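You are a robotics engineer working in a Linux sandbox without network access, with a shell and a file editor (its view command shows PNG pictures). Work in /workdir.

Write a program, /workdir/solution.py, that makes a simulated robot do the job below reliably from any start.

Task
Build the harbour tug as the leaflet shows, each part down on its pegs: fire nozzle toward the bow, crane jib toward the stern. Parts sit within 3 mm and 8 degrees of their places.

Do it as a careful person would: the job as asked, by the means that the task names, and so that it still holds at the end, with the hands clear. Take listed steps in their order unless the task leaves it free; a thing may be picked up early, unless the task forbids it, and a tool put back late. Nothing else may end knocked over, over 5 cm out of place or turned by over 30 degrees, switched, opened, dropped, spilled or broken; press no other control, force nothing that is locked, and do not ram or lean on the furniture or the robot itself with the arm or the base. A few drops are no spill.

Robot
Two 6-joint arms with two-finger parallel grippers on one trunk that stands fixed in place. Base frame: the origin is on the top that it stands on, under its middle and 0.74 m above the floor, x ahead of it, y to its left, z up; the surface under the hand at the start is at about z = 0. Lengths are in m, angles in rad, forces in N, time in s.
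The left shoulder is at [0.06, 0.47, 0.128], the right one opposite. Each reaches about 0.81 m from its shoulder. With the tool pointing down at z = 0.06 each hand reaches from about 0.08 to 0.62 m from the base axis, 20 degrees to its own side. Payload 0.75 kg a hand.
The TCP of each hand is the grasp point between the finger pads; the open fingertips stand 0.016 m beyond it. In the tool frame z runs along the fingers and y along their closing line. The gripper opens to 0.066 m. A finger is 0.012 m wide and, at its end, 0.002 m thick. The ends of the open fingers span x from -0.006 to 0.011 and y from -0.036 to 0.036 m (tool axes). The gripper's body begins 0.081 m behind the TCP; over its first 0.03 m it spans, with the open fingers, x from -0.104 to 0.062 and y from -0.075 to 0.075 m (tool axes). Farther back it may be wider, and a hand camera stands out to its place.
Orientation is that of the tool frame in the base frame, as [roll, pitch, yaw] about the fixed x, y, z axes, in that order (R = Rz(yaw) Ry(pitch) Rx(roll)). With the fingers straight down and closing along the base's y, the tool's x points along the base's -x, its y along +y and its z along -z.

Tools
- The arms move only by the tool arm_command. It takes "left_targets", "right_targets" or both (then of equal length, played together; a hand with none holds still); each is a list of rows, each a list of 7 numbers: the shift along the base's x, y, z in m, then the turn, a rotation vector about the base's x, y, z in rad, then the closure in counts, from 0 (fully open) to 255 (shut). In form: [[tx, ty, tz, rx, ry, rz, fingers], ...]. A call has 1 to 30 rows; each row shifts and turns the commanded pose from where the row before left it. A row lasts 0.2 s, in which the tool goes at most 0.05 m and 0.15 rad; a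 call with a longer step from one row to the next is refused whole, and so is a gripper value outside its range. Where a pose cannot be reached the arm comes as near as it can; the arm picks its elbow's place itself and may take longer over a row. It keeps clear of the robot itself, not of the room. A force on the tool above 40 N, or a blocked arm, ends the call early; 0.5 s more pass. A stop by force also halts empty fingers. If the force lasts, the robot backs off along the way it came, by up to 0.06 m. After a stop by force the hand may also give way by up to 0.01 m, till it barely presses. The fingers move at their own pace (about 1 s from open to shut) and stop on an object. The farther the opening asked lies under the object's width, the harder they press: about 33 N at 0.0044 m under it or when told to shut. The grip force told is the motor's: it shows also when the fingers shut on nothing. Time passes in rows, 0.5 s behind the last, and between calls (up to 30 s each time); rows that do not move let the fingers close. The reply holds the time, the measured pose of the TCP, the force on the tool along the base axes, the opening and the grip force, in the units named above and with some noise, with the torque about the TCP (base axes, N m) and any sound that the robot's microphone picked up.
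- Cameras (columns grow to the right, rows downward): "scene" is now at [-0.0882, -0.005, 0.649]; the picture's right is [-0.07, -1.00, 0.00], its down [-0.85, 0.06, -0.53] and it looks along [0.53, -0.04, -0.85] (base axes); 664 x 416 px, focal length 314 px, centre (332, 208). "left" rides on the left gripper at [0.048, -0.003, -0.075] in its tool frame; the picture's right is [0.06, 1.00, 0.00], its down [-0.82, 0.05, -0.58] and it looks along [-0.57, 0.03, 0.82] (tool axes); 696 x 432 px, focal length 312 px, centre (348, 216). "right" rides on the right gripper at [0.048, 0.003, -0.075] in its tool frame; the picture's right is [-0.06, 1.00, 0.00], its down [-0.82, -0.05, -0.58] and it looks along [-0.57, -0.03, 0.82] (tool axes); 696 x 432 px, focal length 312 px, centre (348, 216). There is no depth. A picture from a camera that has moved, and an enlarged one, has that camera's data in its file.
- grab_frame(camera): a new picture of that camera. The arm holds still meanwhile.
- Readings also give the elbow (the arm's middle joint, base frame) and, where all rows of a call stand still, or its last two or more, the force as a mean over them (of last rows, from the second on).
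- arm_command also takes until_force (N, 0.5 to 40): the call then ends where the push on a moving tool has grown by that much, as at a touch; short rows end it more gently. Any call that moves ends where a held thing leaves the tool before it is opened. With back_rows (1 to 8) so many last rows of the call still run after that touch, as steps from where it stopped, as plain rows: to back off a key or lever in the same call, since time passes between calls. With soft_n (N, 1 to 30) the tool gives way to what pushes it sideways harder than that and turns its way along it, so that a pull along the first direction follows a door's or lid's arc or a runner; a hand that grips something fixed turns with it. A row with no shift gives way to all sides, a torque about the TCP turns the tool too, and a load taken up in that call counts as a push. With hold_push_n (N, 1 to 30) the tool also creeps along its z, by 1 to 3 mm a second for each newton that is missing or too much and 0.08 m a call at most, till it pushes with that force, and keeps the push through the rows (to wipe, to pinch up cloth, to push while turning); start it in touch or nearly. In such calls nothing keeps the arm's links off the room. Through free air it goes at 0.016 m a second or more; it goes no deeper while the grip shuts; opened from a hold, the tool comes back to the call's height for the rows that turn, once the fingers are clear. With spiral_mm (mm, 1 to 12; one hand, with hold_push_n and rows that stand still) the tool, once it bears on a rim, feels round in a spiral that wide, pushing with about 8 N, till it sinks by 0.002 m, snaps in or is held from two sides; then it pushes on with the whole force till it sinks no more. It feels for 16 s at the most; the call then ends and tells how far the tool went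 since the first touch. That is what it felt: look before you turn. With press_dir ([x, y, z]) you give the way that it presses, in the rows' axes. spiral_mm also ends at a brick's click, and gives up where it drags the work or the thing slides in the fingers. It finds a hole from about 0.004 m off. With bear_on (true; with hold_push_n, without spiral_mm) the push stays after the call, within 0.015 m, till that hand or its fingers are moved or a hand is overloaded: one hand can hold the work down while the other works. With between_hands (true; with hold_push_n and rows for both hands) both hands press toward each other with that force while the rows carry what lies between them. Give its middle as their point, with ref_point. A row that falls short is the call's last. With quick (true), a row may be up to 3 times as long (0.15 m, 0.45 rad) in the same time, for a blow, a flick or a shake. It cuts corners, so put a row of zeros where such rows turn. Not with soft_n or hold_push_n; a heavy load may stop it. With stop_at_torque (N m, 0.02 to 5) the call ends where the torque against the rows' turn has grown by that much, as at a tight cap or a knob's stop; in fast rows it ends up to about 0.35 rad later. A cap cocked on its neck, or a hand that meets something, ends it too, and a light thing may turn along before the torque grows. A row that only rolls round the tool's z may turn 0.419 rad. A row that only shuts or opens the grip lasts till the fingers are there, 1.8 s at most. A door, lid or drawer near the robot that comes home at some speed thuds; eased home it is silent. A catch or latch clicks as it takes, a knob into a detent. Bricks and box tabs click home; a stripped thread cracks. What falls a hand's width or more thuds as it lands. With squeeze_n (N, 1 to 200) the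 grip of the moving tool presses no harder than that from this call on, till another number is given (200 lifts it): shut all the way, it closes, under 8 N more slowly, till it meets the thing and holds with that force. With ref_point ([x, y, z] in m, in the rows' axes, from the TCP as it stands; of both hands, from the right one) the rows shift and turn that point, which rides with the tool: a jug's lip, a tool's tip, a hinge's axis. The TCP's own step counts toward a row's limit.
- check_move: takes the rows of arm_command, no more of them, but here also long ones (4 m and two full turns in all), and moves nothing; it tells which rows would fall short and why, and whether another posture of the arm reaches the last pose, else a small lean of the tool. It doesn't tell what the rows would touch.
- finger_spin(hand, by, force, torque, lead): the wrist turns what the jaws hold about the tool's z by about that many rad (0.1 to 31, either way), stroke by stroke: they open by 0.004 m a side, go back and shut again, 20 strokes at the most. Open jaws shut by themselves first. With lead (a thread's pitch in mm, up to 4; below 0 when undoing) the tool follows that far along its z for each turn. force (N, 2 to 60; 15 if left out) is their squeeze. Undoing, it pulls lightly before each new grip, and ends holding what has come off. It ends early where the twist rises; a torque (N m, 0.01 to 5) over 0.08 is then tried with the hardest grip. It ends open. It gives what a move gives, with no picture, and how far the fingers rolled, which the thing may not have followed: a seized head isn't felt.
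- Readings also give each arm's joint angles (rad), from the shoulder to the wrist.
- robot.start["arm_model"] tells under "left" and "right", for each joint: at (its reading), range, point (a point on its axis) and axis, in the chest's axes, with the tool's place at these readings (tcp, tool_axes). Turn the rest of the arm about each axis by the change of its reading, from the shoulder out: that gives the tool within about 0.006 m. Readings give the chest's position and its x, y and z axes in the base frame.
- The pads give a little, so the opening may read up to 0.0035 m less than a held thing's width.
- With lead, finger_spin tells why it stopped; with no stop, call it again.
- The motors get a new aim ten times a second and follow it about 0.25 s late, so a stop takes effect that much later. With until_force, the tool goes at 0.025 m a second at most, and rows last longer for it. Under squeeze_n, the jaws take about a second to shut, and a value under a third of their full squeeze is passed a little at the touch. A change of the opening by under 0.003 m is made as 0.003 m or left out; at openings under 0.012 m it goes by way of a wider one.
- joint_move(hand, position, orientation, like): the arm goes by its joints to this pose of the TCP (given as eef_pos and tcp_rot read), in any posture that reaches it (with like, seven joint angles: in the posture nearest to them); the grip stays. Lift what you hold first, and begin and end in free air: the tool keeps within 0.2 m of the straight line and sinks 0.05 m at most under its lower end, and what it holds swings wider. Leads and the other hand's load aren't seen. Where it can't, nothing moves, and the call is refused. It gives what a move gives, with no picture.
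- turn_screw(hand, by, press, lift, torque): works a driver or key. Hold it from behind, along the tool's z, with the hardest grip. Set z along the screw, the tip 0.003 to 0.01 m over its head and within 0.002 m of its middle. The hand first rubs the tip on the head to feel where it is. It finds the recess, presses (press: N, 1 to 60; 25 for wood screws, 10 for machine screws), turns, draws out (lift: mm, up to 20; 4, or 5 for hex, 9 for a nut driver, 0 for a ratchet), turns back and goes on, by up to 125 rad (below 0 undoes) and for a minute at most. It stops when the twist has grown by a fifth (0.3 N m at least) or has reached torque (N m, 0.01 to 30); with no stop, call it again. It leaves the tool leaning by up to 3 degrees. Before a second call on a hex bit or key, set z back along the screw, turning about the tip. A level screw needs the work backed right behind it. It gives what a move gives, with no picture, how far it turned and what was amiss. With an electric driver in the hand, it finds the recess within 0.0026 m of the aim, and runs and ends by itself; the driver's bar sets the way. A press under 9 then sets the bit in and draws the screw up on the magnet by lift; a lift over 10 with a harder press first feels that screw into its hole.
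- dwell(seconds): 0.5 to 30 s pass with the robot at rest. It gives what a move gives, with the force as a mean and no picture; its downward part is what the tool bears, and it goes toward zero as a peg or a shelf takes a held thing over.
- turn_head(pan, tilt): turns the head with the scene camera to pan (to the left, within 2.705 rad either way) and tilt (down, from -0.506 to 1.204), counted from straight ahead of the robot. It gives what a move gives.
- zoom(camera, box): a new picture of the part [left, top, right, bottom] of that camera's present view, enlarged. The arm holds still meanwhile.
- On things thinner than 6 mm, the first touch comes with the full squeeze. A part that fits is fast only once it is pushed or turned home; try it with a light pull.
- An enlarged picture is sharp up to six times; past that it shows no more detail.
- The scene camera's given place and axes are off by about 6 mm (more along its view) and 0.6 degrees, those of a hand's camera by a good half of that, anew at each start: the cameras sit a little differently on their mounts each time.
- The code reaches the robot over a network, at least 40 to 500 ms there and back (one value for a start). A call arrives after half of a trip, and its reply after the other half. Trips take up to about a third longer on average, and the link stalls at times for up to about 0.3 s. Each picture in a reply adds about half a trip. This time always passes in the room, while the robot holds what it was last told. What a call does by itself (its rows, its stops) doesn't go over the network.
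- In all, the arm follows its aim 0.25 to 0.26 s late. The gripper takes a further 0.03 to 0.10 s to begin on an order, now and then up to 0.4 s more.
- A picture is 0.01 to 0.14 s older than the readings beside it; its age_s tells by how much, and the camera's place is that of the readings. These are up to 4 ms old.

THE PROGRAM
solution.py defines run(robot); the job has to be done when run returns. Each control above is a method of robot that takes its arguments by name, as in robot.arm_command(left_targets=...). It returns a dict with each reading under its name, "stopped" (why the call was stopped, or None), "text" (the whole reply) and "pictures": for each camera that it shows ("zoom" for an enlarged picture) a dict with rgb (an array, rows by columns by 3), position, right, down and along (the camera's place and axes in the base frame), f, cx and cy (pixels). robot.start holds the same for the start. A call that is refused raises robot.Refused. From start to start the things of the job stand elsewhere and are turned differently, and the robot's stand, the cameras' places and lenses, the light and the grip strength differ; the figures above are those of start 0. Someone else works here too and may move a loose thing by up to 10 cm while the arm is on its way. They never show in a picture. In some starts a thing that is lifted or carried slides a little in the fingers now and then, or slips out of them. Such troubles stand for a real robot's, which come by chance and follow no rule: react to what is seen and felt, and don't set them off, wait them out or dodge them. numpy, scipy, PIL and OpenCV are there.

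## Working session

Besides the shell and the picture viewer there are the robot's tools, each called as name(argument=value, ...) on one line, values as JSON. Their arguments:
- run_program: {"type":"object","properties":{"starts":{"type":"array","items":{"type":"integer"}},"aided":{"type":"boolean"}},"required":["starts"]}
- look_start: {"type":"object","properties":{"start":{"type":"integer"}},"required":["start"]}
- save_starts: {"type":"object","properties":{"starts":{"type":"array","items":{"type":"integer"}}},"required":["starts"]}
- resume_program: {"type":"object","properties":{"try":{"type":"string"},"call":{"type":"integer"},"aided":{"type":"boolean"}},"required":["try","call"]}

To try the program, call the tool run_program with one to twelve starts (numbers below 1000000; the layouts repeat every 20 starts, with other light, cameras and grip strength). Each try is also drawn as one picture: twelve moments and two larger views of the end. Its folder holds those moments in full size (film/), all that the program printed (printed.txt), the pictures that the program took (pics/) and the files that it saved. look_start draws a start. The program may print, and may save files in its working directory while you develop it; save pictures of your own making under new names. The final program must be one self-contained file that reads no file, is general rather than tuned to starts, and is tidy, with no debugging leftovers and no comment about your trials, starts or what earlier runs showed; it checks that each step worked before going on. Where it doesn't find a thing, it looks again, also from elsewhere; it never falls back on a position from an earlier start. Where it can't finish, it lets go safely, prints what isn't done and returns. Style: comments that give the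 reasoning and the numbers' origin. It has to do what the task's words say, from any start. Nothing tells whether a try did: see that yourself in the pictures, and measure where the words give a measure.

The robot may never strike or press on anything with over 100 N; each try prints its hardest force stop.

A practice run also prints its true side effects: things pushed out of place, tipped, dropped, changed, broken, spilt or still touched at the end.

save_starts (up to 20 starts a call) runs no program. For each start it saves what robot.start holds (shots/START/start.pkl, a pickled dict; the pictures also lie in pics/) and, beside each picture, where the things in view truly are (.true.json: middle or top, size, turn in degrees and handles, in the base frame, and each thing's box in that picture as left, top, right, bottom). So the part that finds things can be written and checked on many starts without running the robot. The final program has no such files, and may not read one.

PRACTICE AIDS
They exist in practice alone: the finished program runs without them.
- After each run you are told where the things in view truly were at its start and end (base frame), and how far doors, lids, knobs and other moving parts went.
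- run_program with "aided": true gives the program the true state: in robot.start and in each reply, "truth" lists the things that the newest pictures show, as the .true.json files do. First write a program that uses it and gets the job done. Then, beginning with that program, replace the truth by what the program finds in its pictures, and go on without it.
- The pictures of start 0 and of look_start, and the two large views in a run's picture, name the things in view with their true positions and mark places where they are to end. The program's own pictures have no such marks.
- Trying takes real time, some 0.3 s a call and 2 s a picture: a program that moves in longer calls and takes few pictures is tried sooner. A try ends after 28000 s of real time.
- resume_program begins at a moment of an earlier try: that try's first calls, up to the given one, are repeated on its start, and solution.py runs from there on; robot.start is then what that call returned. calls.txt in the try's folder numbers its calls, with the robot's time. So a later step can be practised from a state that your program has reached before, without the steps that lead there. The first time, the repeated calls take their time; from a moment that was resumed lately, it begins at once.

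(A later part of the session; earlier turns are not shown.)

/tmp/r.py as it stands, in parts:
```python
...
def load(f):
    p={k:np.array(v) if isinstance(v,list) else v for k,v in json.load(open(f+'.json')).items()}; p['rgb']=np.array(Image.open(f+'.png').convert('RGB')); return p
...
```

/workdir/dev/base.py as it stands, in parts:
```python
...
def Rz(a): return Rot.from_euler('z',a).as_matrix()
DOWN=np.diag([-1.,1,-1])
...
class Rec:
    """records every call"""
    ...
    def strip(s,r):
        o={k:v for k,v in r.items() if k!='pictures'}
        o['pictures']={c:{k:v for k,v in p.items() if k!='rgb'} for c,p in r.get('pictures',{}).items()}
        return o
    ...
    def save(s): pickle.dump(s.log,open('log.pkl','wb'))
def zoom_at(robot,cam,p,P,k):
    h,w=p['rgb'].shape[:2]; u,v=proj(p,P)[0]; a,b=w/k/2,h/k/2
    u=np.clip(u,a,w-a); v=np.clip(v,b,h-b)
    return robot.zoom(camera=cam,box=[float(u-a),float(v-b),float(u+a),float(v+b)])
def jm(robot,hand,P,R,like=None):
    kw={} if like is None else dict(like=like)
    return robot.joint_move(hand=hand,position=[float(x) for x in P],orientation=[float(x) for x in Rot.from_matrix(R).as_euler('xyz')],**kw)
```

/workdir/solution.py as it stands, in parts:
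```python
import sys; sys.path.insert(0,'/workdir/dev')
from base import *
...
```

View /tmp/a.png

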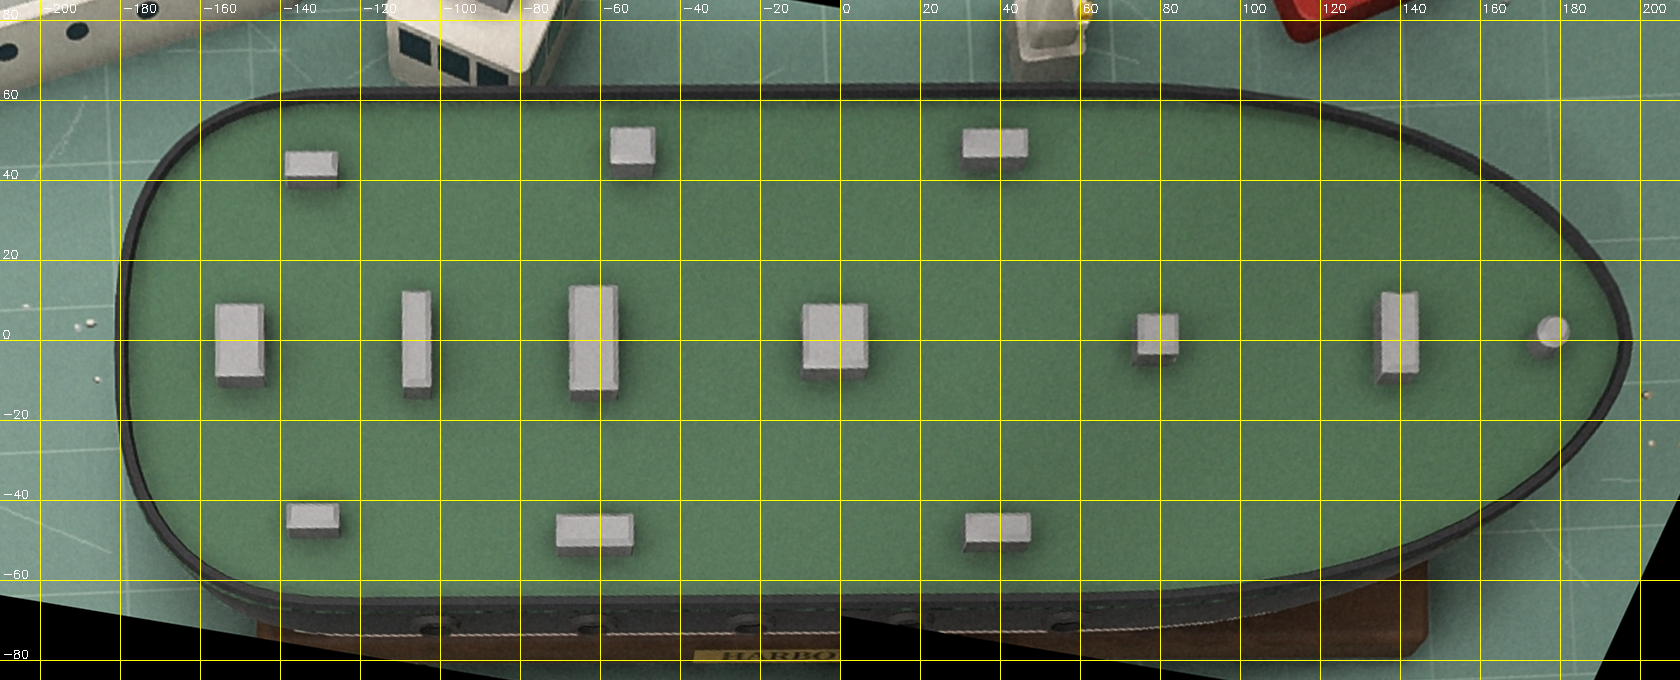

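```bash
cd /workdir; mkdir -p src; cat > src/10_geometry.py <<'EOF'
# --------------------------------------------------------------------------
# Rigid motions. Lengths are in mm throughout; only the robot's calls use m.
# --------------------------------------------------------------------------

UP = np.array([0.0, 0.0, 1.0])
DEG = math.pi / 180


def pose(place=(0, 0, 0), turn=None):
    T = np.eye(4)
    T[:3, 3] = place
    if turn is not None:
        T[:3, :3] = turn
    return T


def rotation(vector):
    return cv2.Rodrigues(np.array(vector, float))[0]


def rotation_vector(R):
    return Rotation.from_matrix(R).as_rotvec()


def upright(x, y, z, yaw=0.0):
    return pose((x, y, z), rotation((0, 0, yaw)))


def inverse(T):
    return pose(-T[:3, :3].T @ T[:3, 3], T[:3, :3].T)


def carry(T, points):
    return np.asarray(points) @ T[:3, :3].T + T[:3, 3]


def twist(step):
    """The pose for a shift and a rotation vector."""
    return pose(step[:3], rotation(step[3:]))


def untwist(T):
    return np.concatenate([T[:3, 3], rotation_vector(T[:3, :3])])


def yaw_of(T):
    return math.atan2(T[1, 0] - T[0, 1], T[0, 0] + T[1, 1])


def tilt_of(T):
    return math.acos(np.clip(T[2, 2], -1, 1))


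def wrap(angle):
    return (angle + math.pi) % (2 * math.pi) - math.pi


def unit(v):
    v = np.asarray(v, float)
    return v / np.maximum(np.linalg.norm(v, axis=-1, keepdims=True), 1e-12)


def spread(mm, degrees):
    """Covariance of a pose from its standard deviations (one, or one an axis)."""
    sigma = np.concatenate([np.ones(3) * mm, np.ones(3) * DEG * np.array(degrees)])
    return np.diag(sigma ** 2)


def adjoint(T):
    """Takes a small twist from the frame that T carries into the outer one."""
    A = np.zeros((6, 6))
    A[:3, :3] = A[3:, 3:] = T[:3, :3]
    A[:3, 3:] = np.cross(T[:3, 3], T[:3, :3].T).T
    return A


# --------------------------------------------------------------------------
# Shapes: every piece is a skin over a stack of rings.
# --------------------------------------------------------------------------

def rounded(length, width, radius, z):
    """A level ring: a rectangle whose corners are arcs of four facets."""
    if radius == 0:
        return np.array([[sx * length / 2, sy * width / 2, z]
                         for sx, sy in ((1, 1), (-1, 1), (-1, -1), (1, -1))])
    return np.array([
        [sx * (length / 2 - radius) + radius * math.cos(a),
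         sy * (width / 2 - radius) + radius * math.sin(a), z]
        for k, (sx, sy) in enumerate(((1, 1), (-1, 1), (-1, -1), (1, -1)))
        for a in (k + np.arange(5) / 4) * math.pi / 2])


def loft(paint, rings, at=(0, 0, 0)):
    """Rings are (length, width, corner radius, z), from the bottom up."""
    return paint, np.array([rounded(*ring) for ring in rings]) + at


def block(paint, length, width, z0, z1, radius=0, bevel=0, at=(0, 0, 0)):
    rings = [(length, width, radius, z0), (length, width, radius, z1 - bevel)]
    if bevel:
        rings.append((length - 2 * bevel, width - 2 * bevel,
                      radius and max(radius - bevel, 0.2), z1))
    return loft(paint, rings, at)


def lathe(paint, profile, at=(0, 0, 0), axis=(0, 0, 1), facets=16):
    """A turned piece; the profile is (radius, distance along the axis)."""
    axis = unit(axis)
    u = unit(np.cross((0, 1, 0) if abs(axis[1]) < 0.9 else (0, 0, 1), axis))
    angles = np.arange(facets)[:, None] * 2 * math.pi / facets
    circle = np.cos(angles) * u + np.sin(angles) * np.cross(axis, u)
    return paint, np.array([r * circle + h * axis + at for r, h in profile])


class Shape:
    """The edges, faces and convex solids of a list of (paint, rings) pieces."""

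    def __init__(self, pieces, solid=True):
        self.pieces = pieces
        ends, sides, quads, normals, paints = [], [], [], [], []
        self.solids = []
        first = 0
        for paint, rings in pieces:
            levels, n = rings.shape[:2]
            ahead = np.roll(rings, -1, axis=1)
            walls = np.stack([rings[:-1], ahead[:-1], ahead[1:], rings[1:]], 2)
            # Each cap is a fan of triangles, kept as quads with a double corner.
            low, high = (np.broadcast_to(r.mean(0), r.shape) for r in rings[[0, -1]])
            faces = np.concatenate([np.stack([low, low, ahead[0], rings[0]], 1)[None], walls,
                                    np.stack([rings[-1], ahead[-1], high, high], 1)[None]])
            normal = unit(np.cross(faces[:, :, 2] - faces[:, :, 0], faces[:, :, 3] - faces[:, :, 1]))
            index = first + np.arange((levels + 1) * n).reshape(levels + 1, n)
            ends += [np.stack([rings, ahead], 2), np.stack([rings[:-1], rings[1:]], 2)]
            sides += [np.stack([index[:-1], index[1:]], 2),
                      np.stack([np.roll(index, 1, axis=1), index], 2)[1:-1]]
            quads.append(faces.reshape(-1, 4, 3))
            normals.append(normal.reshape(-1, 3))
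            paints += [PAINT_INDEX[paint]] * index.size
            first += index.size
            if solid:
                self._cut_into_solids(rings, faces, normal)
        self.ends = np.concatenate([e.reshape(-1, 2, 3) for e in ends])
        self.sides = np.concatenate([s.reshape(-1, 2) for s in sides])
        self.quads = np.concatenate(quads)
        self.normals = np.concatenate(normals)
        self.paints = np.array(paints)
        self.middles = self.quads.mean(1)
        a, b = self.sides.T
        self.convex = np.sum((self.middles[b] - self.middles[a]) * self.normals[a], 1) < 1e-6
        # Facets of a round piece meet at 22.5 degrees and are shaded smoothly.
        self.sharp = np.sum(self.normals[a] * self.normals[b], 1) < math.cos(27 * DEG)
        self.corners = np.concatenate([rings.reshape(-1, 3) for _, rings in pieces])
        self.low, self.high = self.corners.min(0), self.corners.max(0)
        self.middle = (self.low + self.high) / 2
        self.radius = np.linalg.norm(self.corners - self.middle, axis=1).max()

    def _cut_into_solids(self, rings, faces, normal):
        """Cuts a piece at its waists, so that each length of it is convex."""
        middle = faces[:, 0].mean(1)
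        waists = [k for k in range(1, len(rings) - 1)
                  if (middle[k + 1] - middle[k]) @ normal[k, 0] > 1e-6]
        cuts = [0] + waists + [len(rings) - 1]
        for lo, hi in zip(cuts, cuts[1:]):
            n = np.concatenate([normal[lo + 1:hi + 1].reshape(-1, 3), normal[[0, -1], 0]])
            points = rings[lo:hi + 1].reshape(-1, 3)
            centre = points.mean(0)
            self.solids.append((n, (points @ n.T).max(0), centre,
                                np.linalg.norm(points - centre, axis=1).max()))

    def hides(self, eye, points, margin=-0.05):
        """Which points lie behind or in this shape, grown by the margin.

        The default shrinks it a hair, so that it doesn't hide its own edges.
        """
        hidden = np.zeros(len(points), bool)
        rays = points - eye
        length = np.linalg.norm(rays, axis=1)
        for n, offset, centre, radius in self.solids:
            to = centre - eye
            along = np.minimum(rays @ to / length, length)
            miss = to @ to - 2 * along * (rays @ to) / length + along ** 2
            near = np.flatnonzero((miss < (radius + 2 * abs(margin)) ** 2) & ~hidden)
            if len(near):
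                rate = rays[near] @ n.T
                rate[np.abs(rate) < 1e-9] = 1e-9
                t = (offset + margin - n @ eye) / rate
                enter = np.where(rate < 0, t, 0).max(1)
                hidden[near] = enter < np.where(rate > 0, t, 1).min(1).clip(max=1)
        return hidden

    def outline(self, eye, step):
        """Points, about a step apart, on the edges that face the eye.

        Gives the points, their edges, their places along these (0 to 1), the
        face on the inner side of each, and whether they are on a silhouette.
        """
        front = np.sum((eye - self.middles) * self.normals, 1) > 0
        a, b = front[self.sides].T
        rim = (a != b) & self.convex
        edges = np.flatnonzero(rim | (a & b & self.sharp))
        span = self.ends[edges, 1] - self.ends[edges, 0]
        sight = unit(self.ends[edges, 0] - eye)
        seen = np.linalg.norm(np.cross(span, sight), axis=1)
        total = np.cumsum(seen)
        marks = np.arange(step / 2, total[-1], step)
        k = np.searchsorted(total, marks)
        share = 1 - (total[k] - marks) / seen[k]
        edge = edges[k]
        points = self.ends[edge, 0] + share[:, None] * span[k]
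        face = np.where(a[edge], *self.sides[edge].T)
        return points, edge, share, face, rim[edge]

    def surface(self, eye, count):
        """About so many points, spread evenly over the faces that the eye sees."""
        q = self.quads
        area = np.linalg.norm(np.cross(q[:, 2] - q[:, 0], q[:, 3] - q[:, 1]), axis=1)
        seen = area * np.sum(unit(eye - self.middles) * self.normals, 1).clip(min=0)
        total = np.cumsum(seen)
        k = np.arange(count) + 0.5
        face = np.searchsorted(total, k / count * total[-1])
        # The R2 low-discrepancy sequence, kept a little off the faces' borders.
        s, t = (0.1 + 0.8 * (k * c % 1)[:, None] for c in (0.7548777, 0.5698403))
        q = q[face]
        points = (1 - t) * ((1 - s) * q[:, 0] + s * q[:, 1]) + t * ((1 - s) * q[:, 3] + s * q[:, 2])
        return points, face


EOF
cat > src/00_head.py <<'EOF'
"""Builds the harbour tug: twenty parts, each found, picked up and set on its pegs."""

import itertools
import math

import cv2
import numpy as np
from scipy.optimize import linear_sum_assignment
from scipy.spatial.transform import Rotation

EOF
cat > dev/models0.txt <<'EOF'
bollard: [block('yellow',22,13,0,~9,~2,~0.6)]+[lathe('black',[(r,z0),(r,z1),(R,z2),(R,z3)],(s*x,0,0)) for r,R,x,z0,z1,z2,z3 in [(~2.8,~3.6,~5.8,8.5,~16.5,~17.5,~19)] for s in (1,-1)]
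deck hatch: [block('brown',26,32,0,h,~2,~0.6) for h in [~12]]+[block('black',~21,0.6,11,~12.05,at=(0,y,0)) for y in (~-9,~-3,~3,~9)]
towing post: [block('black',15,38,0,~9,~2,~0.6)]+[lathe('black',[(r,8.5),(r,h)],(0,s*y,0)) for r,y,h in [(~4,~11,~28)] for s in (1,-1)]+[lathe('black',[(r,-l),(r,l)],(0,0,z),(0,1,0)) for r,l,z in [(~2.8,~18,~21)]]
towing winch: [block('blue',28,44,0,~9,~2,~0.6)]+[p for R,y0,y1,r,z in [(~11,~16,~20,~8.5,~19)] for p in [lathe('blue',[(R,y0),(R,y1)],(0,0,z),(0,s,0)) for s in (1,-1)]+[lathe('tan',[(r,-y0),(r,y0)],(0,0,z),(0,1,0))]]
anchor windlass: [block('grey',18,36,0,~9,~2,~0.6),block('grey',~13,~9,8.5,~23,~2,~1)]+[lathe('black',[(a,y0),(b,y1),(c,y2),(d,y3)],(0,0,z),(0,s,0)) for a,y0,b,y1,c,y2,d,y3,z in [(~5.5,4,~4,~8,~4,~12,~5.8,~17,~16)] for s in (1,-1)]
capstan: [lathe('grey',[(7.5,0),(7.5,~9),(~5.5,~11),(~4.8,~15),(~6.8,~19.5),(~5,~22)])]
life raft: [block('grey',~24,~14,0,~9,~2,~0.6)]+[p for r,l,r2,z,x,w in [(~6.5,~10.5,~4.5,~15.5,~5.5,~0.9)] for p in [lathe('white',[(r2,-13),(r,-l),(r,l),(r2,13)],(0,0,z),(1,0,0))]+[lathe('red',[(r+0.1,-w),(r+0.1,w)],(s*x,0,z),(1,0,0)) for s in (1,-1)]]
lifeboat: [block('grey',~30,~16,0,~9,~2,~0.6),loft('orange',[(~34,~9,4,9),(46,19,r,~16),(46,19,r,~18),(~32,~9,~4,~23)]) for r in [0]]
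crane post: [block('orange',20,16,0,~9,~2,~0.6),loft('orange',[(~16,~13,~3,8.5),(~14,~12,~3,h)]),block('peg',~9,~7,h,~43,0,~1.2)] @ h=~37
crane jib: [block('orange',~24,15,0,~13,~2,~0.6),lathe('orange',[(~3.2,0),(~1.7,l)],(-11,0,z),(-1,0,k),facets=6),block('black',1.8,1.8,~16,~21,at=(~-50,0,0))] @ l=~42.5;z=~9;k=~0.32
smoke stack: [block('yellow',20,15,0,a,r),block('black',20,15,a,~35,r,~1.5)]+[lathe('grey',[(q,34),(q,h)],(s*x,0,0)) for s in (1,-1)] @ a=~27;r=~5;q=~2.3;h=~40;x=~4
fire nozzle: [block('red',~14,14,0,~11,~2,~0.6),lathe('red',[(r,10.5),(r,~18),(~2,~21)]),lathe('red',[(q,0),(q,~13),(~1.5,~19)],(0,0,~18),(1,0,~0.35))] @ r=~3.5;q=~2.4
radar: [block('blue',~14,~16,0,~9,~2,~0.6),block('blue',~5,~36,~12,~17,~1,~0.5)]
mast: [block('white',~18,~16,0,~9,~2,~0.6),loft('white',[(~13,~12,~2.5,8.5),(~11,~10,~2.5,h)]),block('peg',~6,~8,h,~50,0,~1.2),block('white',~2.4,2*y,~32,z)]+[block('yellow',w,w,z,z+w,at=(0,s*(y-1.5),0)) for s in (1,-1)] @ h=~44;y=~17;z=~34.5;w=~2.6
roof: [block('red',~44,~42,0,h,~5,~0.8),block('peg',~9,~7,h,~16,0,~1.2)] @ h=~10
wheelhouse: [block('white',l,w,0,h,~3,~0.6),block('peg',~18,~12,h,~32,0,~1.2)]+[block('glass',a,w+0.2,z0,z1,at=(k*p,0,0)) for k in (-1,0,1)]+[block('glass',l+0.2,b,z0,z1,at=(0,k*q,0)) for k in (-1,0,1)] @ l=~36;w=~34;h=~26;a=~8;b=~8;p=~10;q=~9.5;z0=~13;z1=~22
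deckhouse: [block('white',130,52,0,h,~5,~0.8),block('roofing',~122,~44,h-1,h+0.3),block('peg',~20,~12,h,t,0,1.2,at=(~13,0,0)),block('peg',~8,~7,h,t,0,1.2,at=(~55,0,0))]+[block('peg',a,b,h,t,0,1.2,at=(x,s*y,0)) for s in (1,-1)]+[block('brown',~10,52.3,~2,~20,at=(~-48,0,0))]+[lathe('glass',[(r,-26.15),(r,26.15)],(x0+k*dx,0,z),(0,1,0)) for k in range(4)] @ h=~27;t=~33;a=~9;b=~6.5;x=~-51;y=~14.5;r=~3;x0=~-22;dx=~20;z=~15
EOF
sed -i "s/^lifeboat:.*/lifeboat: [block('grey',~30,~16,0,~9,~2,~0.6),loft('orange',[(~34,~9,4,9),(46,19,r,~16),(46,19,r,~18),(~32,~9,~4,~23)])] @ r=~9/" dev/models0.txt
cat > src/20_paint.py <<'EOF'
PAINTS = {k: None for k in 'yellow black brown blue tan grey white red orange peg glass roofing deck finger'.split()}
PAINT_INDEX = {name: k for k, name in enumerate(PAINTS)}

EOF
cat > src/30_vision.py <<'EOF'
# --------------------------------------------------------------------------
# Vision: shapes are fitted to pictures by their edges.
# --------------------------------------------------------------------------

class Picture:
    """A picture with its lens; `read` is the camera's pose as the robot gives it."""

    def __init__(self, data):
        self.rgb = np.asarray(data["rgb"], np.float32)
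        self.f = float(data["f"])
        # The robot counts from the picture's corner, arrays from a pixel's middle.
        self.centre = np.array([data["cx"], data["cy"]], float) - 0.5
        self.size = np.array(self.rgb.shape[1::-1])
        axes = np.array([data["right"], data["down"], data["along"]], float).T
        self.read = pose(1000 * np.array(data["position"]), Rotation.from_matrix(axes).as_matrix())
        self._blurred = {}

    def project(self, points):
        """Pixels of points that are given in the camera's frame."""
        points = np.asarray(points)
        return self.f * points[..., :2] / np.maximum(points[..., 2:], 1) + self.centre

    def ray(self, pixel):
        return np.append((np.asarray(pixel) - self.centre) / self.f, 1)

    def inside(self, pixels, border=2):
        return np.all((pixels >= border) & (pixels <= self.size - 1 - border), axis=-1)

    def colours(self, pixels, blur):
        """The colours at a 2-D array of pixels, blurred by so many pixels."""
        blur = round(max(blur, 0.5) * 4) / 4
        if blur not in self._blurred:
            self._blurred[blur] = cv2.GaussianBlur(self.rgb, (0, 0), blur)
        return cv2.remap(self._blurred[blur], pixels.astype(np.float32), None,
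                         cv2.INTER_LINEAR, borderMode=cv2.BORDER_REPLICATE)


def hidden_by(things, points, margin):
    """Which points (camera frame) the things, each a (shape, pose), cover."""
    hidden = np.zeros(len(points), bool)
    for shape, T in things:
        back = inverse(T)
        hidden |= shape.hides(back[:3, 3], carry(back, points), margin)
    return hidden


class Edges:
    """The visible edge points of a shape at the pose T in a camera's frame."""

    def __init__(self, shape, T, picture, step, covers=(), margin=0.7):
        eye = inverse(T)[:3, 3]
        points, edge, share, face, rim = shape.outline(eye, step)
        seen = carry(T, points)
        keep = np.flatnonzero((seen[:, 2] > 20) & picture.inside(picture.project(seen), 3))
        keep = keep[~shape.hides(eye, points[keep])]
        keep = keep[~hidden_by(covers, seen[keep], margin)]
        self.picture = picture
        self.points, self.edge, self.share = points[keep], edge[keep], share[keep]
        self.rim, self.paint = rim[keep], shape.paints[face[keep]]
        self.pixels = picture.project(seen[keep])
        self.scale = picture.f / seen[keep, 2]
        span = unit(shape.ends[self.edge, 1] - shape.ends[self.edge, 0])
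        self.along = unit(picture.project(carry(T, self.points + 0.1 * span)) - self.pixels)
        self.out = self.along[:, ::-1] * (1, -1)
        inner = shape.middles[face[keep]] - self.points
        inner -= span * np.sum(inner * span, 1, keepdims=True)
        inward = picture.project(carry(T, self.points + 0.1 * unit(inner))) - self.pixels
        self.out[np.sum(inward * self.out, 1) > 0] *= -1

    def offsets(self, T):
        """How far each point has moved outward at the pose T, in pixels."""
        return np.sum((self.picture.project(carry(T, self.points)) - self.pixels) * self.out, 1)

    def slopes(self, T):
        """The change of the offsets with a small twist in the shape's frame."""
        seen = carry(T, self.points)
        depth = seen[:, 2:]
        pull = np.hstack([self.out, -np.sum(self.out * seen[:, :2], 1, keepdims=True) / depth])
        pull = (self.picture.f / depth * pull) @ T[:3, :3]
        return np.hstack([pull, np.cross(self.points, pull)])

    def search(self, reach, blur):
        """Finds the picture's edges within a reach (pixels) across each point.

        Keeps the best few for each point: their offsets and their strengths.
        """
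        pitch = max(0.5, blur / 1.5)
        half = int(reach / pitch) + 3
        ticks = np.arange(-half, half + 1) * pitch
        across = self.pixels[:, None] + ticks[:, None] * self.out[:, None]
        side = self.along[:, None] * max(1.0, 1.2 * blur)
        before, middle, after = (self.picture.colours(across + k * side, blur) for k in (-1, 0, 1))
        colour = (before + middle + after) / 3
        rise = np.linalg.norm(colour[:, 2:] - colour[:, :-2], axis=2) / (2 * pitch)
        drift = np.linalg.norm(after - before, axis=2)[:, 2:-2] / (2 * max(1.0, 1.2 * blur))
        left, peak, right = rise[:, :-2], rise[:, 1:-1], rise[:, 2:]
        place = ticks[2:-2] + pitch * (left - right) / np.minimum(2 * (left - 2 * peak + right), -1e-6)
        # A step's height is its steepest rise times 2.5 widths of its blur,
        # of which the lens gives about 0.8 pixels. An edge that runs askew
        # to the shape's is something else's.
        height = (peak - drift).clip(min=0) * 2.5 * math.hypot(blur, 0.8)
        contrast = height / (colour[:, 2:-2].mean(2) + 40)
        strength = contrast ** 2 / (contrast ** 2 + 0.15 ** 2)
        strength *= (peak > left) & (peak >= right) & self.picture.inside(across[:, 2:-2], 1)
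        best = np.argsort(-strength, axis=1)[:, :5]
        self.found = np.take_along_axis(place, best, 1).clip(-2 * reach, 2 * reach)
        self.strength = np.take_along_axis(strength, best, 1)

    def match(self, T, sigma):
        """Shares each point out among the edges near it, or none of them.

        Gives each point's mean miss in pixels and the weight that it has.
        """
        miss = self.found - self.offsets(T)[:, None]
        likely = self.strength * np.exp(-0.5 * (miss / sigma) ** 2)
        total = likely.sum(1)
        return (likely * miss).sum(1) / (total + 1e-9), total / (total + 0.15)


EOF
cat > build.sh <<'EOF'
#!/bin/bash
cd /workdir; cat src/*.py > tug.py
EOF
chmod +x build.sh; ./build.sh
cat > dev/fitmodel.py <<'EOF'
"""offline: fit shape parameters (numbers marked ~) to many views"""
import sys,re,json,pickle,glob; sys.path[:0]=['/workdir','/workdir/dev']
from tug import *
import tug
from PIL import Image
def loadpic(f):
    f=f[:-4] if f.endswith('.png') else f
    p=json.load(open(f+'.json')); p['rgb']=np.array(Image.open(f+'.png').convert('RGB')); P=Picture(p); P.file=f; return P
NUM=re.compile(r'~(-?[0-9.]+)')
class Model:
    def __init__(s,text,solid=True,env=None):
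        s.text=text; s.p=np.array([float(x) for x in NUM.findall(text)]); s.p0=s.p.copy(); s.solid=solid; s.env=env or {}
        c=itertools.count(); t=NUM.sub(lambda m:'_p[%d]'%next(c),text)
        body,_,defs=t.partition('@')
        s.code=compile(defs.strip()+'\n_out='+body.strip(),'m','exec')
    def shape(s,p=None,solid=None):
        g=dict(vars(tug)); g.update(s.env); g['_p']=s.p if p is None else p; exec(s.code,g); return Shape(g['_out'],s.solid if solid is None else solid)
    def source(s,nd=2):
        c=itertools.count(); return NUM.sub(lambda m:'~%g'%round(s.p[next(c)],nd),s.text)
def read_models(f): return {l.split(':')[0]:l.split(':',1)[1].strip() for l in open(f) if l.strip()}
def coarse(shape,T,pic,reach,yaws=(0,),px=0.45,covers=()):
    """search over image shifts and yaws"""
    c=carry(T,shape.middle); k=min(1,(c[2]/pic.f)/px)
    im=cv2.resize(cv2.GaussianBlur(pic.rgb,(0,0),0.7/k),None,fx=k,fy=k,interpolation=cv2.INTER_AREA)
    gx=cv2.Sobel(im,cv2.CV_32F,1,0)/8; gy=cv2.Sobel(im,cv2.CV_32F,0,1)/8; L=(im.mean(2)+40)**2
    A,B,C=(gx*gx).sum(2)/L,(gx*gy).sum(2)/L,(gy*gy).sum(2)/L
    R=int(reach/px); maps=[]
    for a in np.arange(12)*np.pi/12:
        cs,sn=np.cos(a),np.sin(a); g=np.sqrt((A*cs*cs+2*B*cs*sn+C*sn*sn).clip(0)); t=np.sqrt((A*sn*sn-2*B*cs*sn+C*cs*cs).clip(0))
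        g=(g-t).clip(0)*3; maps.append(np.pad(g*g/(g*g+0.2**2),R+1))
    best=None
    for y in yaws:
        T1=T@upright(0,0,0,y); e=Edges(shape,T1,pic,max(1.0,shape.radius/25),covers)
        if len(e.points)<10: continue
        q=np.round((e.pixels+0.5)*k-0.5).astype(int); o=np.round(np.arctan2(e.out[:,1],e.out[:,0])/np.pi*12).astype(int)%12
        S=sum(maps[b][v+1:v+2*R+2,u+1:u+2*R+2] for (u,v),b in zip(q,o))/(len(q)+20)
        v,u=np.unravel_index(S.argmax(),S.shape)
        if best is None or S.max()>best[0]:
            r0=pic.ray(pic.project(c)); r1=pic.ray(pic.project(c)+(np.array([u,v])-R)/k)
            best=(S.max(),pose(turn=rotation(np.cross(unit(r0),unit(r1))))@T1,y)
    return best
def bundle(M,views,sigmas=(0.8,0.6,0.4,0.3,0.2,0.15,0.1,0.1),free=True,psig=1.5,step=0.5,verbose=True,its=4):
    """views: dicts pics,T,T0,cov, covers"""
    n=len(M.p)
    for sg in sigmas:
        sh=M.shape(); E=[]
        D=np.stack([(M.shape(M.p+1e-3*np.eye(n)[j],False).ends-sh.ends)/1e-3 for j in range(n)],-1) if free else None
        for v in views:
            es=[]
            for pic in v['pics']:
                e=Edges(sh,v['T'],pic,step,v.get('covers',()))
                if len(e.points)<10: continue
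                sc=np.median(e.scale); e.sg=max(sg*sc,0.5); e.search(3*e.sg+1,min(max(0.6,e.sg*0.4),3)); e.p0=e.points.copy()
                if free: e.D=D[e.edge,0]*(1-e.share)[:,None,None]+D[e.edge,1]*e.share[:,None,None]
                es.append(e)
            E.append(es)
        dp=np.zeros(n)
        for it in range(its):
            Hp=np.eye(n)/psig**2; gp=-(M.p+dp-M.p0)/psig**2; keep=[]
            for v,es in zip(views,E):
                I=np.linalg.inv(v['cov']); H=I.copy(); g=-I@untwist(inverse(v['T0'])@v['T']); B=np.zeros((6,n)); ws=[];rs=[]
                for e in es:
                    if free: e.points=e.p0+e.D@dp
                    r,w=e.match(v['T'],e.sg); J=e.slopes(v['T']); ws.append(w); rs.append(r/e.scale); w=w/e.sg**2*0.3
                    H+=J.T@(J*w[:,None]); g+=J.T@(w*r)
                    if free:
                        Jp=np.einsum('ij,ijk->ik',J[:,:3],e.D); Hp+=Jp.T@(Jp*w[:,None]); gp+=Jp.T@(w*r); B+=J.T@(Jp*w[:,None])
                Hi=np.linalg.inv(H); keep.append((Hi,g,B)); Hp-=B.T@Hi@B; gp-=B.T@Hi@g
                if ws: w=np.concatenate(ws); v['q']=w.mean(); v['rms']=np.sqrt((w*np.concatenate(rs)**2).sum()/(w.sum()+1e-9)); v['C']=Hi
                else: v['q']=0; v['rms']=0
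            d=np.linalg.solve(Hp,gp) if free else np.zeros(n); dp+=d
            for v,(Hi,g,B) in zip(views,keep): v['T']=v['T']@twist(Hi@(g-B@d))
        M.p=M.p+dp
    if verbose: print('q',' '.join('%.2f'%v['q'] for v in views[:24]),'rms %.3f'%np.mean([v['rms'] for v in views]))
def overlay(shape,T,pic,size=None,covers=(),step=None,pad=1.15):
    im=pic.rgb.clip(0,255).astype(np.uint8); e=Edges(shape,T,pic,step or shape.radius/45,covers)
    if size:
        q=pic.project(carry(T,shape.corners)); c=(q.min(0)+q.max(0))/2; k=size/((q.max(0)-q.min(0)).max()*pad); A=np.array([[k,0,size/2-k*c[0]],[0,k,size/2-k*c[1]]])
        im=cv2.warpAffine(im,A,(size,size),flags=cv2.INTER_CUBIC); px=e.pixels*k+A[:,2]
    else: px=e.pixels; im=im.copy()
    im=(255*(im/255.)**0.75).astype(np.uint8)
    for p,r in zip(px,e.rim):
        u,v=np.round(p).astype(int)
        if 0<=u<im.shape[1] and 0<=v<im.shape[0]: im[v,u]=(255,0,255) if r else (0,255,255)
    return im
def sheet(ims,cols,out):
    h=max(i.shape[0] for i in ims); w=max(i.shape[1] for i in ims); W=np.zeros((h*((len(ims)+cols-1)//cols),w*cols,3),np.uint8)
    for k,i in enumerate(ims): W[k//cols*h:k//cols*h+i.shape[0],k%cols*w:k%cols*w+i.shape[1]]=i
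    Image.fromarray(W).save(out)
EOF
cat > dev/fit1.py <<'EOF'
from fitmodel import *
L=pickle.load(open('/workdir/runs/005_start6/log.pkl','rb'))
truth=L[0]['res']['truth']
extra={'wheelhouse':(381,-32),'mast':(373,-186),'roof':(391,-268),'radar':(51,222),'fire nozzle':(70,-329)}
by=pickle.load(open('/tmp/by.pkl','rb')); by['fire nozzle']=by.pop('nozzle')
MS=read_models(sys.argv[1]); names=sys.argv[2:] or list(MS); ims=[]
try: store=pickle.load(open('/workdir/dev/views1.pkl','rb'))
except: store={}
for n in names:
    M=Model(MS[n]); sh=M.shape(); views=[]
    yaw=None
    for f in by[n]:
        pic=loadpic('/workdir/'+f)
        if n in extra: cand=[(np.array(extra[n],float),None)]
        else: cand=[(np.array(t['centre'][:2])*1000,t['yaw']*DEG) for t in truth if t['name']==n]
        c,y=min(cand,key=lambda cy:np.linalg.norm(pic.project(carry(inverse(pic.read),[*cy[0],10]))-pic.size/2)+np.linalg.norm(pic.read[:2,3]-cy[0]))
        if y is None:
            if yaw is None:
                S=0; ys=np.arange(0,360 if n=='fire nozzle' else 180,6)*DEG; ps=[loadpic('/workdir/'+g) for g in by[n][1:4]]
                yaw=ys[np.argmax([sum(coarse(sh,inverse(p.read)@upright(*c,0,a),p,14)[0] for p in ps) for a in ys])]; print(n,'yaw',yaw/DEG)
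            y=yaw
        W=upright(*c,0,y)@pose((-sh.middle[0],0,0))
        T=inverse(pic.read)@W
        s,T,dy=coarse(sh,T,pic,14,np.array([-4,0,4])*DEG)
        views.append(dict(pics=[pic],T=T,T0=T,cov=spread(4,(1.5,1.5,3)),file=f))
    bundle(M,views,sigmas=(0.8,0.6),free=False,verbose=False)
    bundle(M,views)
    print(n+':',M.source(1)); MS[n]=M.source()
    store[n]=[{k:v[k] for k in ('T','T0','cov','file')} for v in views]
    sh=M.shape(); ims+=[overlay(sh,v['T'],v['pics'][0],400) for v in views[1:4]]+[np.zeros((400,400,3),np.uint8)]*(4-len(views))
pickle.dump(store,open('/workdir/dev/views1.pkl','wb'))
open('/workdir/dev/models1.txt','w').write(''.join(f'{k}: {v}\n' for k,v in MS.items()))
for g in range(0,len(ims),18): sheet(ims[g:g+18],6,f'/tmp/o{g//18}.png')
EOF
cd dev; time python3 fit1.py models0.txt
```

```text
q 0.74 0.56 0.73 0.73 0.72 0.76 0.77 0.71 0.74 0.78 rms 0.050
bollard: [block('yellow',22,13,0,~9.9,~2.1,~0.5)]+[lathe('black',[(r,z0),(r,z1),(R,z2),(R,z3)],(s*x,0,0)) for r,R,x,z0,z1,z2,z3 in [(~3.2,~4.2,~6,8.5,~17.6,~18.8,~18.8)] for s in (1,-1)]
q 0.81 0.79 0.81 0.75 rms 0.050
deck hatch: [block('brown',26,32,0,h,~2.2,~0.5) for h in [~11.8]]+[block('black',~21.1,0.6,11,~11.8,at=(0,y,0)) for y in (~-9,~-3,~3,~9)]
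q 0.64 0.74 0.73 0.67 0.72 0.76 rms 0.052
towing post: [block('black',15,38,0,~9.8,~2.1,~0.5)]+[lathe('black',[(r,8.5),(r,h)],(0,s*y,0)) for r,y,h in [(~4.5,~11,~26.8)] for s in (1,-1)]+[lathe('black',[(r,-l),(r,l)],(0,0,z),(0,1,0)) for r,l,z in [(~3,~19,~19.8)]]
q 0.64 0.65 0.69 0.68 0.75 0.68 rms 0.061
towing winch: [block('blue',28,44,0,~9.8,~2.1,~0.5)]+[p for R,y0,y1,r,z in [(~11.9,~16.9,~21,~8.6,~17.8)] for p in [lathe('blue',[(R,y0),(R,y1)],(0,0,z),(0,s,0)) for s in (1,-1)]+[lathe('tan',[(r,-y0),(r,y0)],(0,0,z),(0,1,0))]]
q 0.66 0.69 0.65 0.69 0.62 0.68 rms 0.055
anchor windlass: [block('grey',18,36,0,~9.4,~2,~-0),block('grey',~13.9,~9.9,8.5,~21.7,~2,~0)]+[lathe('black',[(a,y0),(b,y1),(c,y2),(d,y3)],(0,0,z),(0,s,0)) for a,y0,b,y1,c,y2,d,y3,z in [(~6.8,4,~4,~8.4,~3.9,~12.9,~5.9,~17,~16)] for s in (1,-1)]
q 0.75 0.72 0.75 0.70 0.74 0.75 rms 0.049
capstan: [lathe('grey',[(7.5,0),(7.5,~8.7),(~7.6,~10.9),(~3.6,~16.1),(~7.1,~19.9),(~5.1,~21.9)])]
q 0.75 0.76 0.76 0.71 0.71 0.74 0.75 0.74 0.77 0.79 rms 0.052
life raft: [block('grey',~25.8,~14,0,~9.8,~2.1,~0.6)]+[p for r,l,r2,z,x,w in [(~6.5,~10.9,~3.8,~14.8,~5.9,~1)] for p in [lathe('white',[(r2,-13),(r,-l),(r,l),(r2,13)],(0,0,z),(1,0,0))]+[lathe('red',[(r+0.1,-w),(r+0.1,w)],(s*x,0,z),(1,0,0)) for s in (1,-1)]]
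q 0.66 0.36 0.35 0.66 0.64 rms 0.072
lifeboat: [block('grey',~30.3,~16.7,0,~10.2,~2.4,~0.5),loft('orange',[(~34,~9,4,9),(46,19,r,~13.9),(46,19,r,~17.6),(~31.6,~11.4,~3.8,~24.3)])] @ r=~8.8
q 0.68 0.64 0.65 0.64 0.66 0.65 rms 0.064
crane post: [block('orange',20,16,0,~9.8,~2.1,~0.4),loft('orange',[(~16,~13,~3.1,8.5),(~16,~13,~3.1,h)]),block('peg',~10,~7,h,~42.9,0,~1.3)] @ h=~35.9
q 0.74 0.70 0.70 0.75 0.74 0.74 rms 0.048
crane jib: [block('orange',~27.9,15,0,~13.3,~2.1,~-0),lathe('orange',[(~3.5,0),(~2.2,l)],(-11,0,z),(-1,0,k),facets=6),block('black',1.8,1.8,~19.1,~21,at=(~-49.3,0,0))] @ l=~40.6;z=~9.3;k=~0.3
q 0.71 0.75 0.77 0.71 0.73 0.72 0.76 0.78 0.76 rms 0.046
smoke stack: [block('yellow',20,15,0,a,r),block('black',20,15,a,~35,r,~1.1)]+[lathe('grey',[(q,34),(q,h)],(s*x,0,0)) for s in (1,-1)] @ a=~26;r=~5.1;q=~2.6;h=~40;x=~4
fire nozzle yaw 234.0
q 0.60 0.60 0.59 0.63 0.64 rms 0.077
fire nozzle: [block('red',~14.9,14,0,~11.6,~1.9,~0.5),lathe('red',[(r,10.5),(r,~18.8),(~2,~20.9)]),lathe('red',[(q,0),(q,~10.9),(~1.6,~17.9)],(0,0,~17.7),(1,0,~0.4))] @ r=~4;q=~2.7
radar yaw 36.0
q 0.64 0.62 0.61 0.71 0.64 0.65 rms 0.069
radar: [block('blue',~13.7,~15.7,0,~9.1,~1.7,~0.5),block('blue',~5.8,~37.8,~11.4,~15.2,~0.9,~0)]
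mast yaw 96.0
q 0.63 0.64 0.67 0.64 0.73 0.63 rms 0.051
mast: [block('white',~18,~18,0,~10.3,~2.1,~-0),loft('white',[(~12.9,~12.8,~1.7,8.5),(~12,~12,~2.1,h)]),block('peg',~6,~9,h,~50.8,0,~1.3),block('white',~2.7,2*y,~31.7,z)]+[block('yellow',w,w,z,z+w,at=(0,s*(y-1.5),0)) for s in (1,-1)] @ h=~43.9;y=~18.4;z=~35.9;w=~3
roof yaw 108.0
q 0.74 0.70 0.73 0.53 0.43 rms 0.057
roof: [block('red',~42.6,~45.1,0,h,~4.1,~0),block('peg',~4.3,~6.9,h,~16.9,0,~1.3)] @ h=~9.4
wheelhouse yaw 150.0
q 0.47 0.52 0.39 rms 0.047
wheelhouse: [block('white',l,w,0,h,~2.8,~0.6),block('peg',~17,~10.7,h,~31.9,0,~1.3)]+[block('glass',a,w+0.2,z0,z1,at=(k*p,0,0)) for k in (-1,0,1)]+[block('glass',l+0.2,b,z0,z1,at=(0,k*q,0)) for k in (-1,0,1)] @ l=~39.3;w=~33.2;h=~26;a=~11.5;b=~4.3;p=~11;q=~9.6;z0=~11.8;z1=~22.3
q 0.79 0.76 0.76 0.77 rms 0.065
deckhouse: [block('white',130,52,0,h,~5,~0),block('roofing',~120,~44,h-1,h+0.3),block('peg',~22,~12,h,t,0,1.2,at=(~10,0,0)),block('peg',~8,~6,h,t,0,1.2,at=(~53.9,0,0))]+[block('peg',a,b,h,t,0,1.2,at=(x,s*y,0)) for s in (1,-1)]+[block('brown',~11.3,52.3,~1.4,~22,at=(~-44.5,0,0))]+[lathe('glass',[(r,-26.15),(r,26.15)],(x0+k*dx,0,z),(0,1,0)) for k in range(4)] @ h=~25.5;t=~32.7;a=~9.9;b=~6;x=~-49.9;y=~15;r=~3.2;x0=~-20;dx=~20;z=~15.8
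real	0m31.515s
user	0m27.952s
sys	0m0.973s
```

```bash
cd /workdir/dev; python3 - <<'EOF'
from fitmodel import *
MS=read_models('models1.txt'); st=pickle.load(open('views1.pkl','rb')); ims=[]
for n,idx in [('capstan',(1,2)),('lifeboat',(1,3)),('roof',(1,2)),('wheelhouse',(1,2)),('radar',(2,3)),('fire nozzle',(1,2)),('crane jib',(1,3)),('anchor windlass',(2,4))]:
    sh=Model(MS[n]).shape()
    for i in idx:
        v=st[n][i]; ims.append(overlay(sh,v['T'],loadpic('/workdir/'+v['file']),380,step=sh.radius/70,pad=1.03))
sheet(ims,4,'/tmp/a.png')
EOF
```

```text
(no output)
```

View /tmp/a.png

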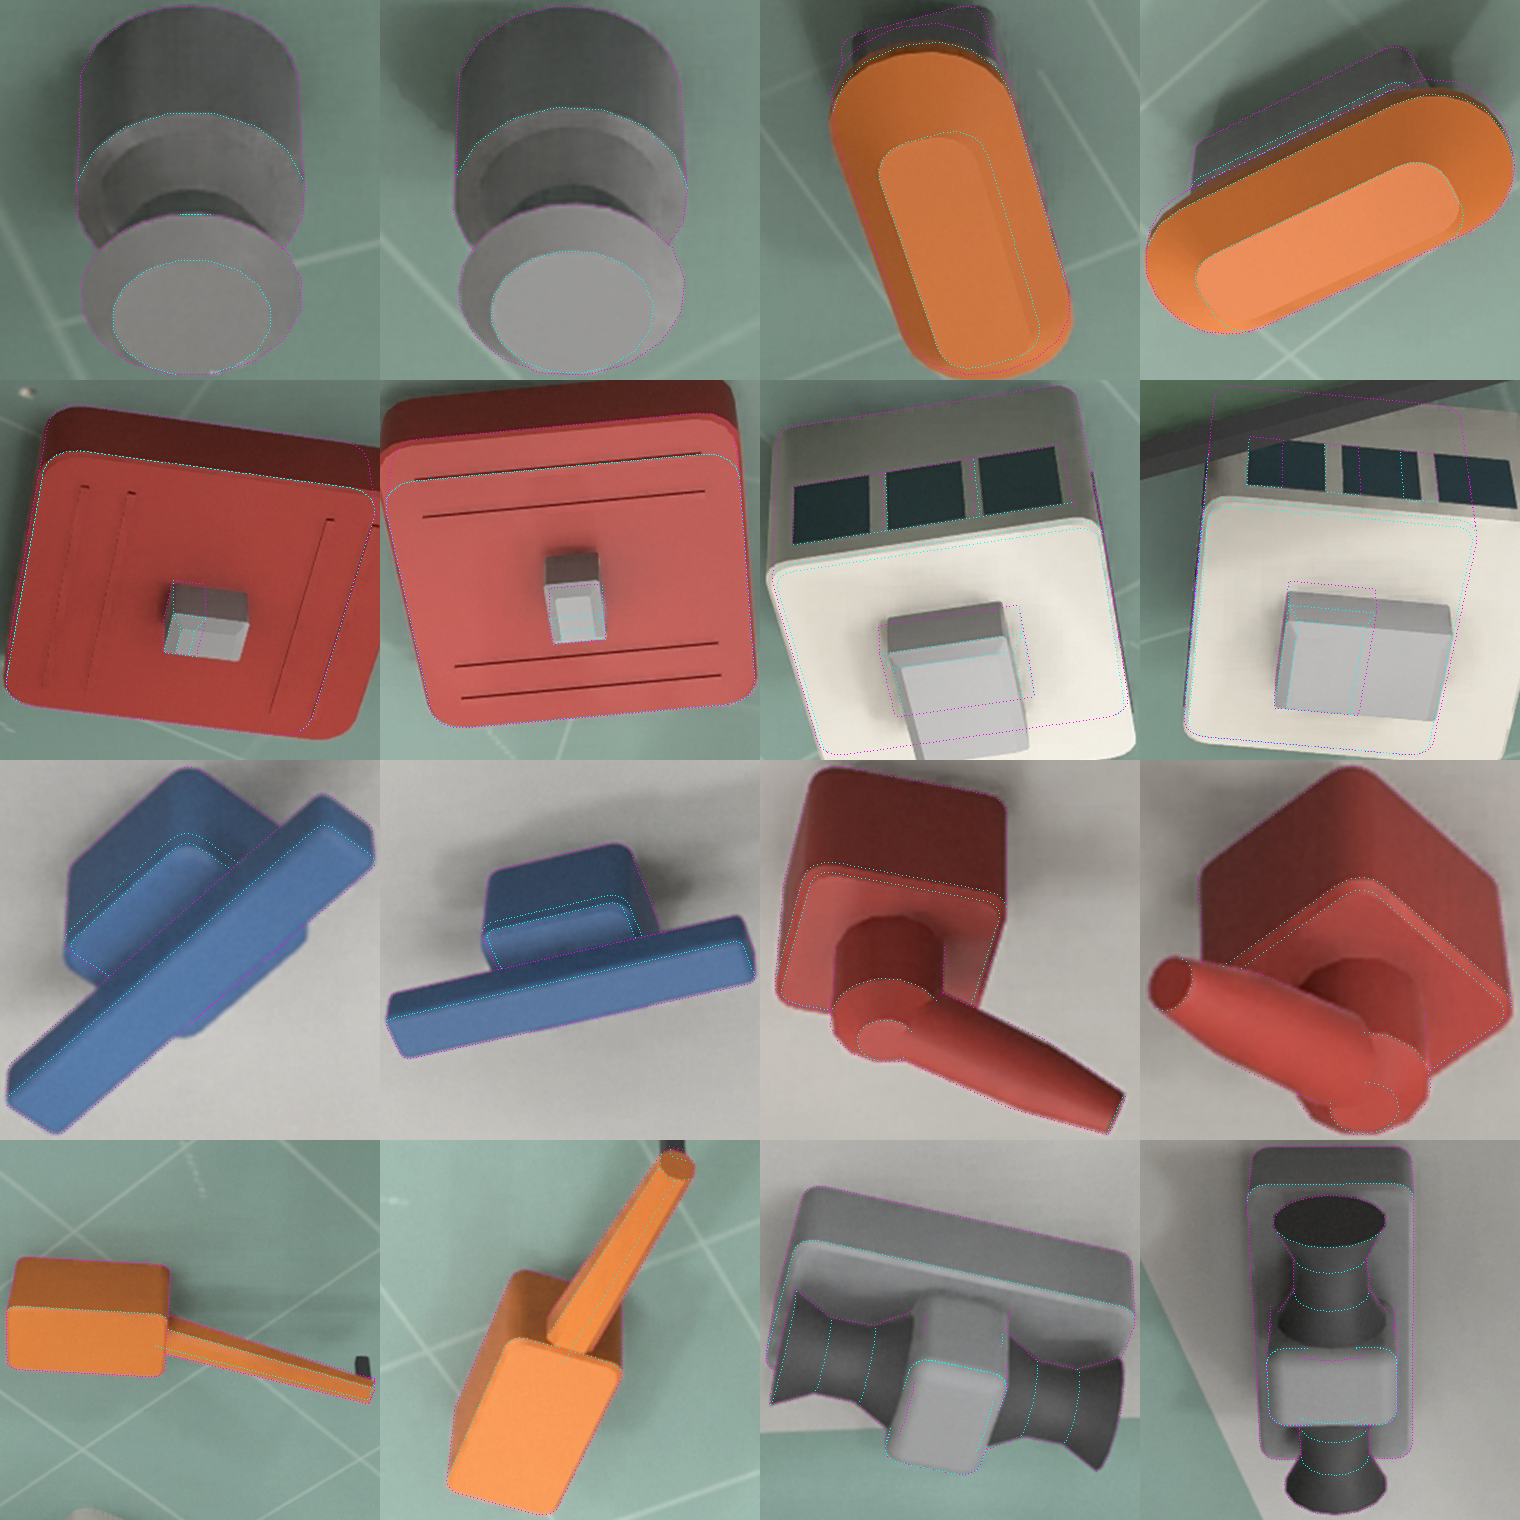

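```bash
cd /workdir; cat > solution.py <<'EOF'
import sys; sys.path.insert(0,'/workdir/dev')
from base import *
def run(robot0):
    robot=Rec(robot0)
    try: go(robot)
    finally: robot.save()
def like(hand,P,roll=0):
    sy=0.47 if hand=='left' else -0.47
    return [(np.arctan2(P[1]-sy,P[0]-0.06))*(-1 if hand=='left' else 1),0.2,0,1.5,0,1.4,roll]
def go(robot):
    home={'left':[0.3,0.47,0.3],'right':[0.3,-0.47,0.3]}
    Ry=lambda a:Rot.from_euler('y',a).as_matrix()
    # fingers seen by the other hand
    P=[0.25,-0.08,0.22]
    jm(robot,'right',P,DOWN,like('right',P))
    Q=[0.25,0.07,0.19]
    jm(robot,'left',Q,Rz(-np.pi/2)@Ry(-0.8)@DOWN,like('left',Q))
    for c in (0,140):
        robot.tag=None
        robot.arm_command(right_targets=[[0,0,0,0,0,0,c]]*3)
        for a in (0,0.8,1.57,2.4,3.14,-0.8):
            robot.tag=('finger',c,a)
            try: r=jm(robot,'right',P,Rz(a)@DOWN,like('right',P))
            except robot.Refused: continue
            p=robot.grab_frame(camera='left')['pictures']['left']
            zoom_at(robot,'left',p,np.array(r['right_eef_pos'])+[0,0,0.022],2.2)
    jm(robot,'right',P,DOWN,like('right',P))
    jm(robot,'left',home['left'],DOWN,like('left',home['left']))
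    for c in (0,40,80,120,160,200,255,0):
        robot.tag=('own',c)
        robot.arm_command(right_targets=[[0,0,0,0,0,0,c]]*6,left_targets=[[0,0,0,0,0,0,c]]*6)
        for h in ('left','right'):
            robot.grab_frame(camera=h); robot.zoom(camera=h,box=[174,80,522,296])
    rng=np.random.default_rng(0)
    for hand in ('right','left'):
        for k in range(22):
            P=[rng.uniform(0.19,0.31),rng.uniform(-0.28,0.03) if hand=='right' else rng.uniform(-0.05,0.1),rng.uniform(0.10,0.2)]
            a=rng.uniform(-np.pi,np.pi)
            robot.tag=('hull',hand,P,a)
            try: r=jm(robot,hand,P,Rz(a)@DOWN,like(hand,P))
            except robot.Refused: continue
            robot.dwell(seconds=0.5)
            robot.grab_frame(camera=hand); robot.zoom(camera=hand,box=[174,0,522,216])
        if hand=='right':
            P=[0.25,-0.12,0.125]; robot.tag=None
            jm(robot,hand,P,DOWN,like(hand,P))
            for ax in (0,1,2,5):
                for s in [1]*5+[-1]*10+[1]*5:
                    row=[0]*7; row[ax]=s*(0.002 if ax<3 else 0.015)
                    robot.tag=('step',ax,s)
                    robot.arm_command(right_targets=[row]); robot.grab_frame(camera=hand)
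        robot.tag=None
        robot.arm_command(**{hand+'_targets':[[0,0,0.03,0,0,0,0]]*3})
        jm(robot,hand,home[hand],DOWN,like(hand,home[hand]))
EOF
```

```text
(no output)
```

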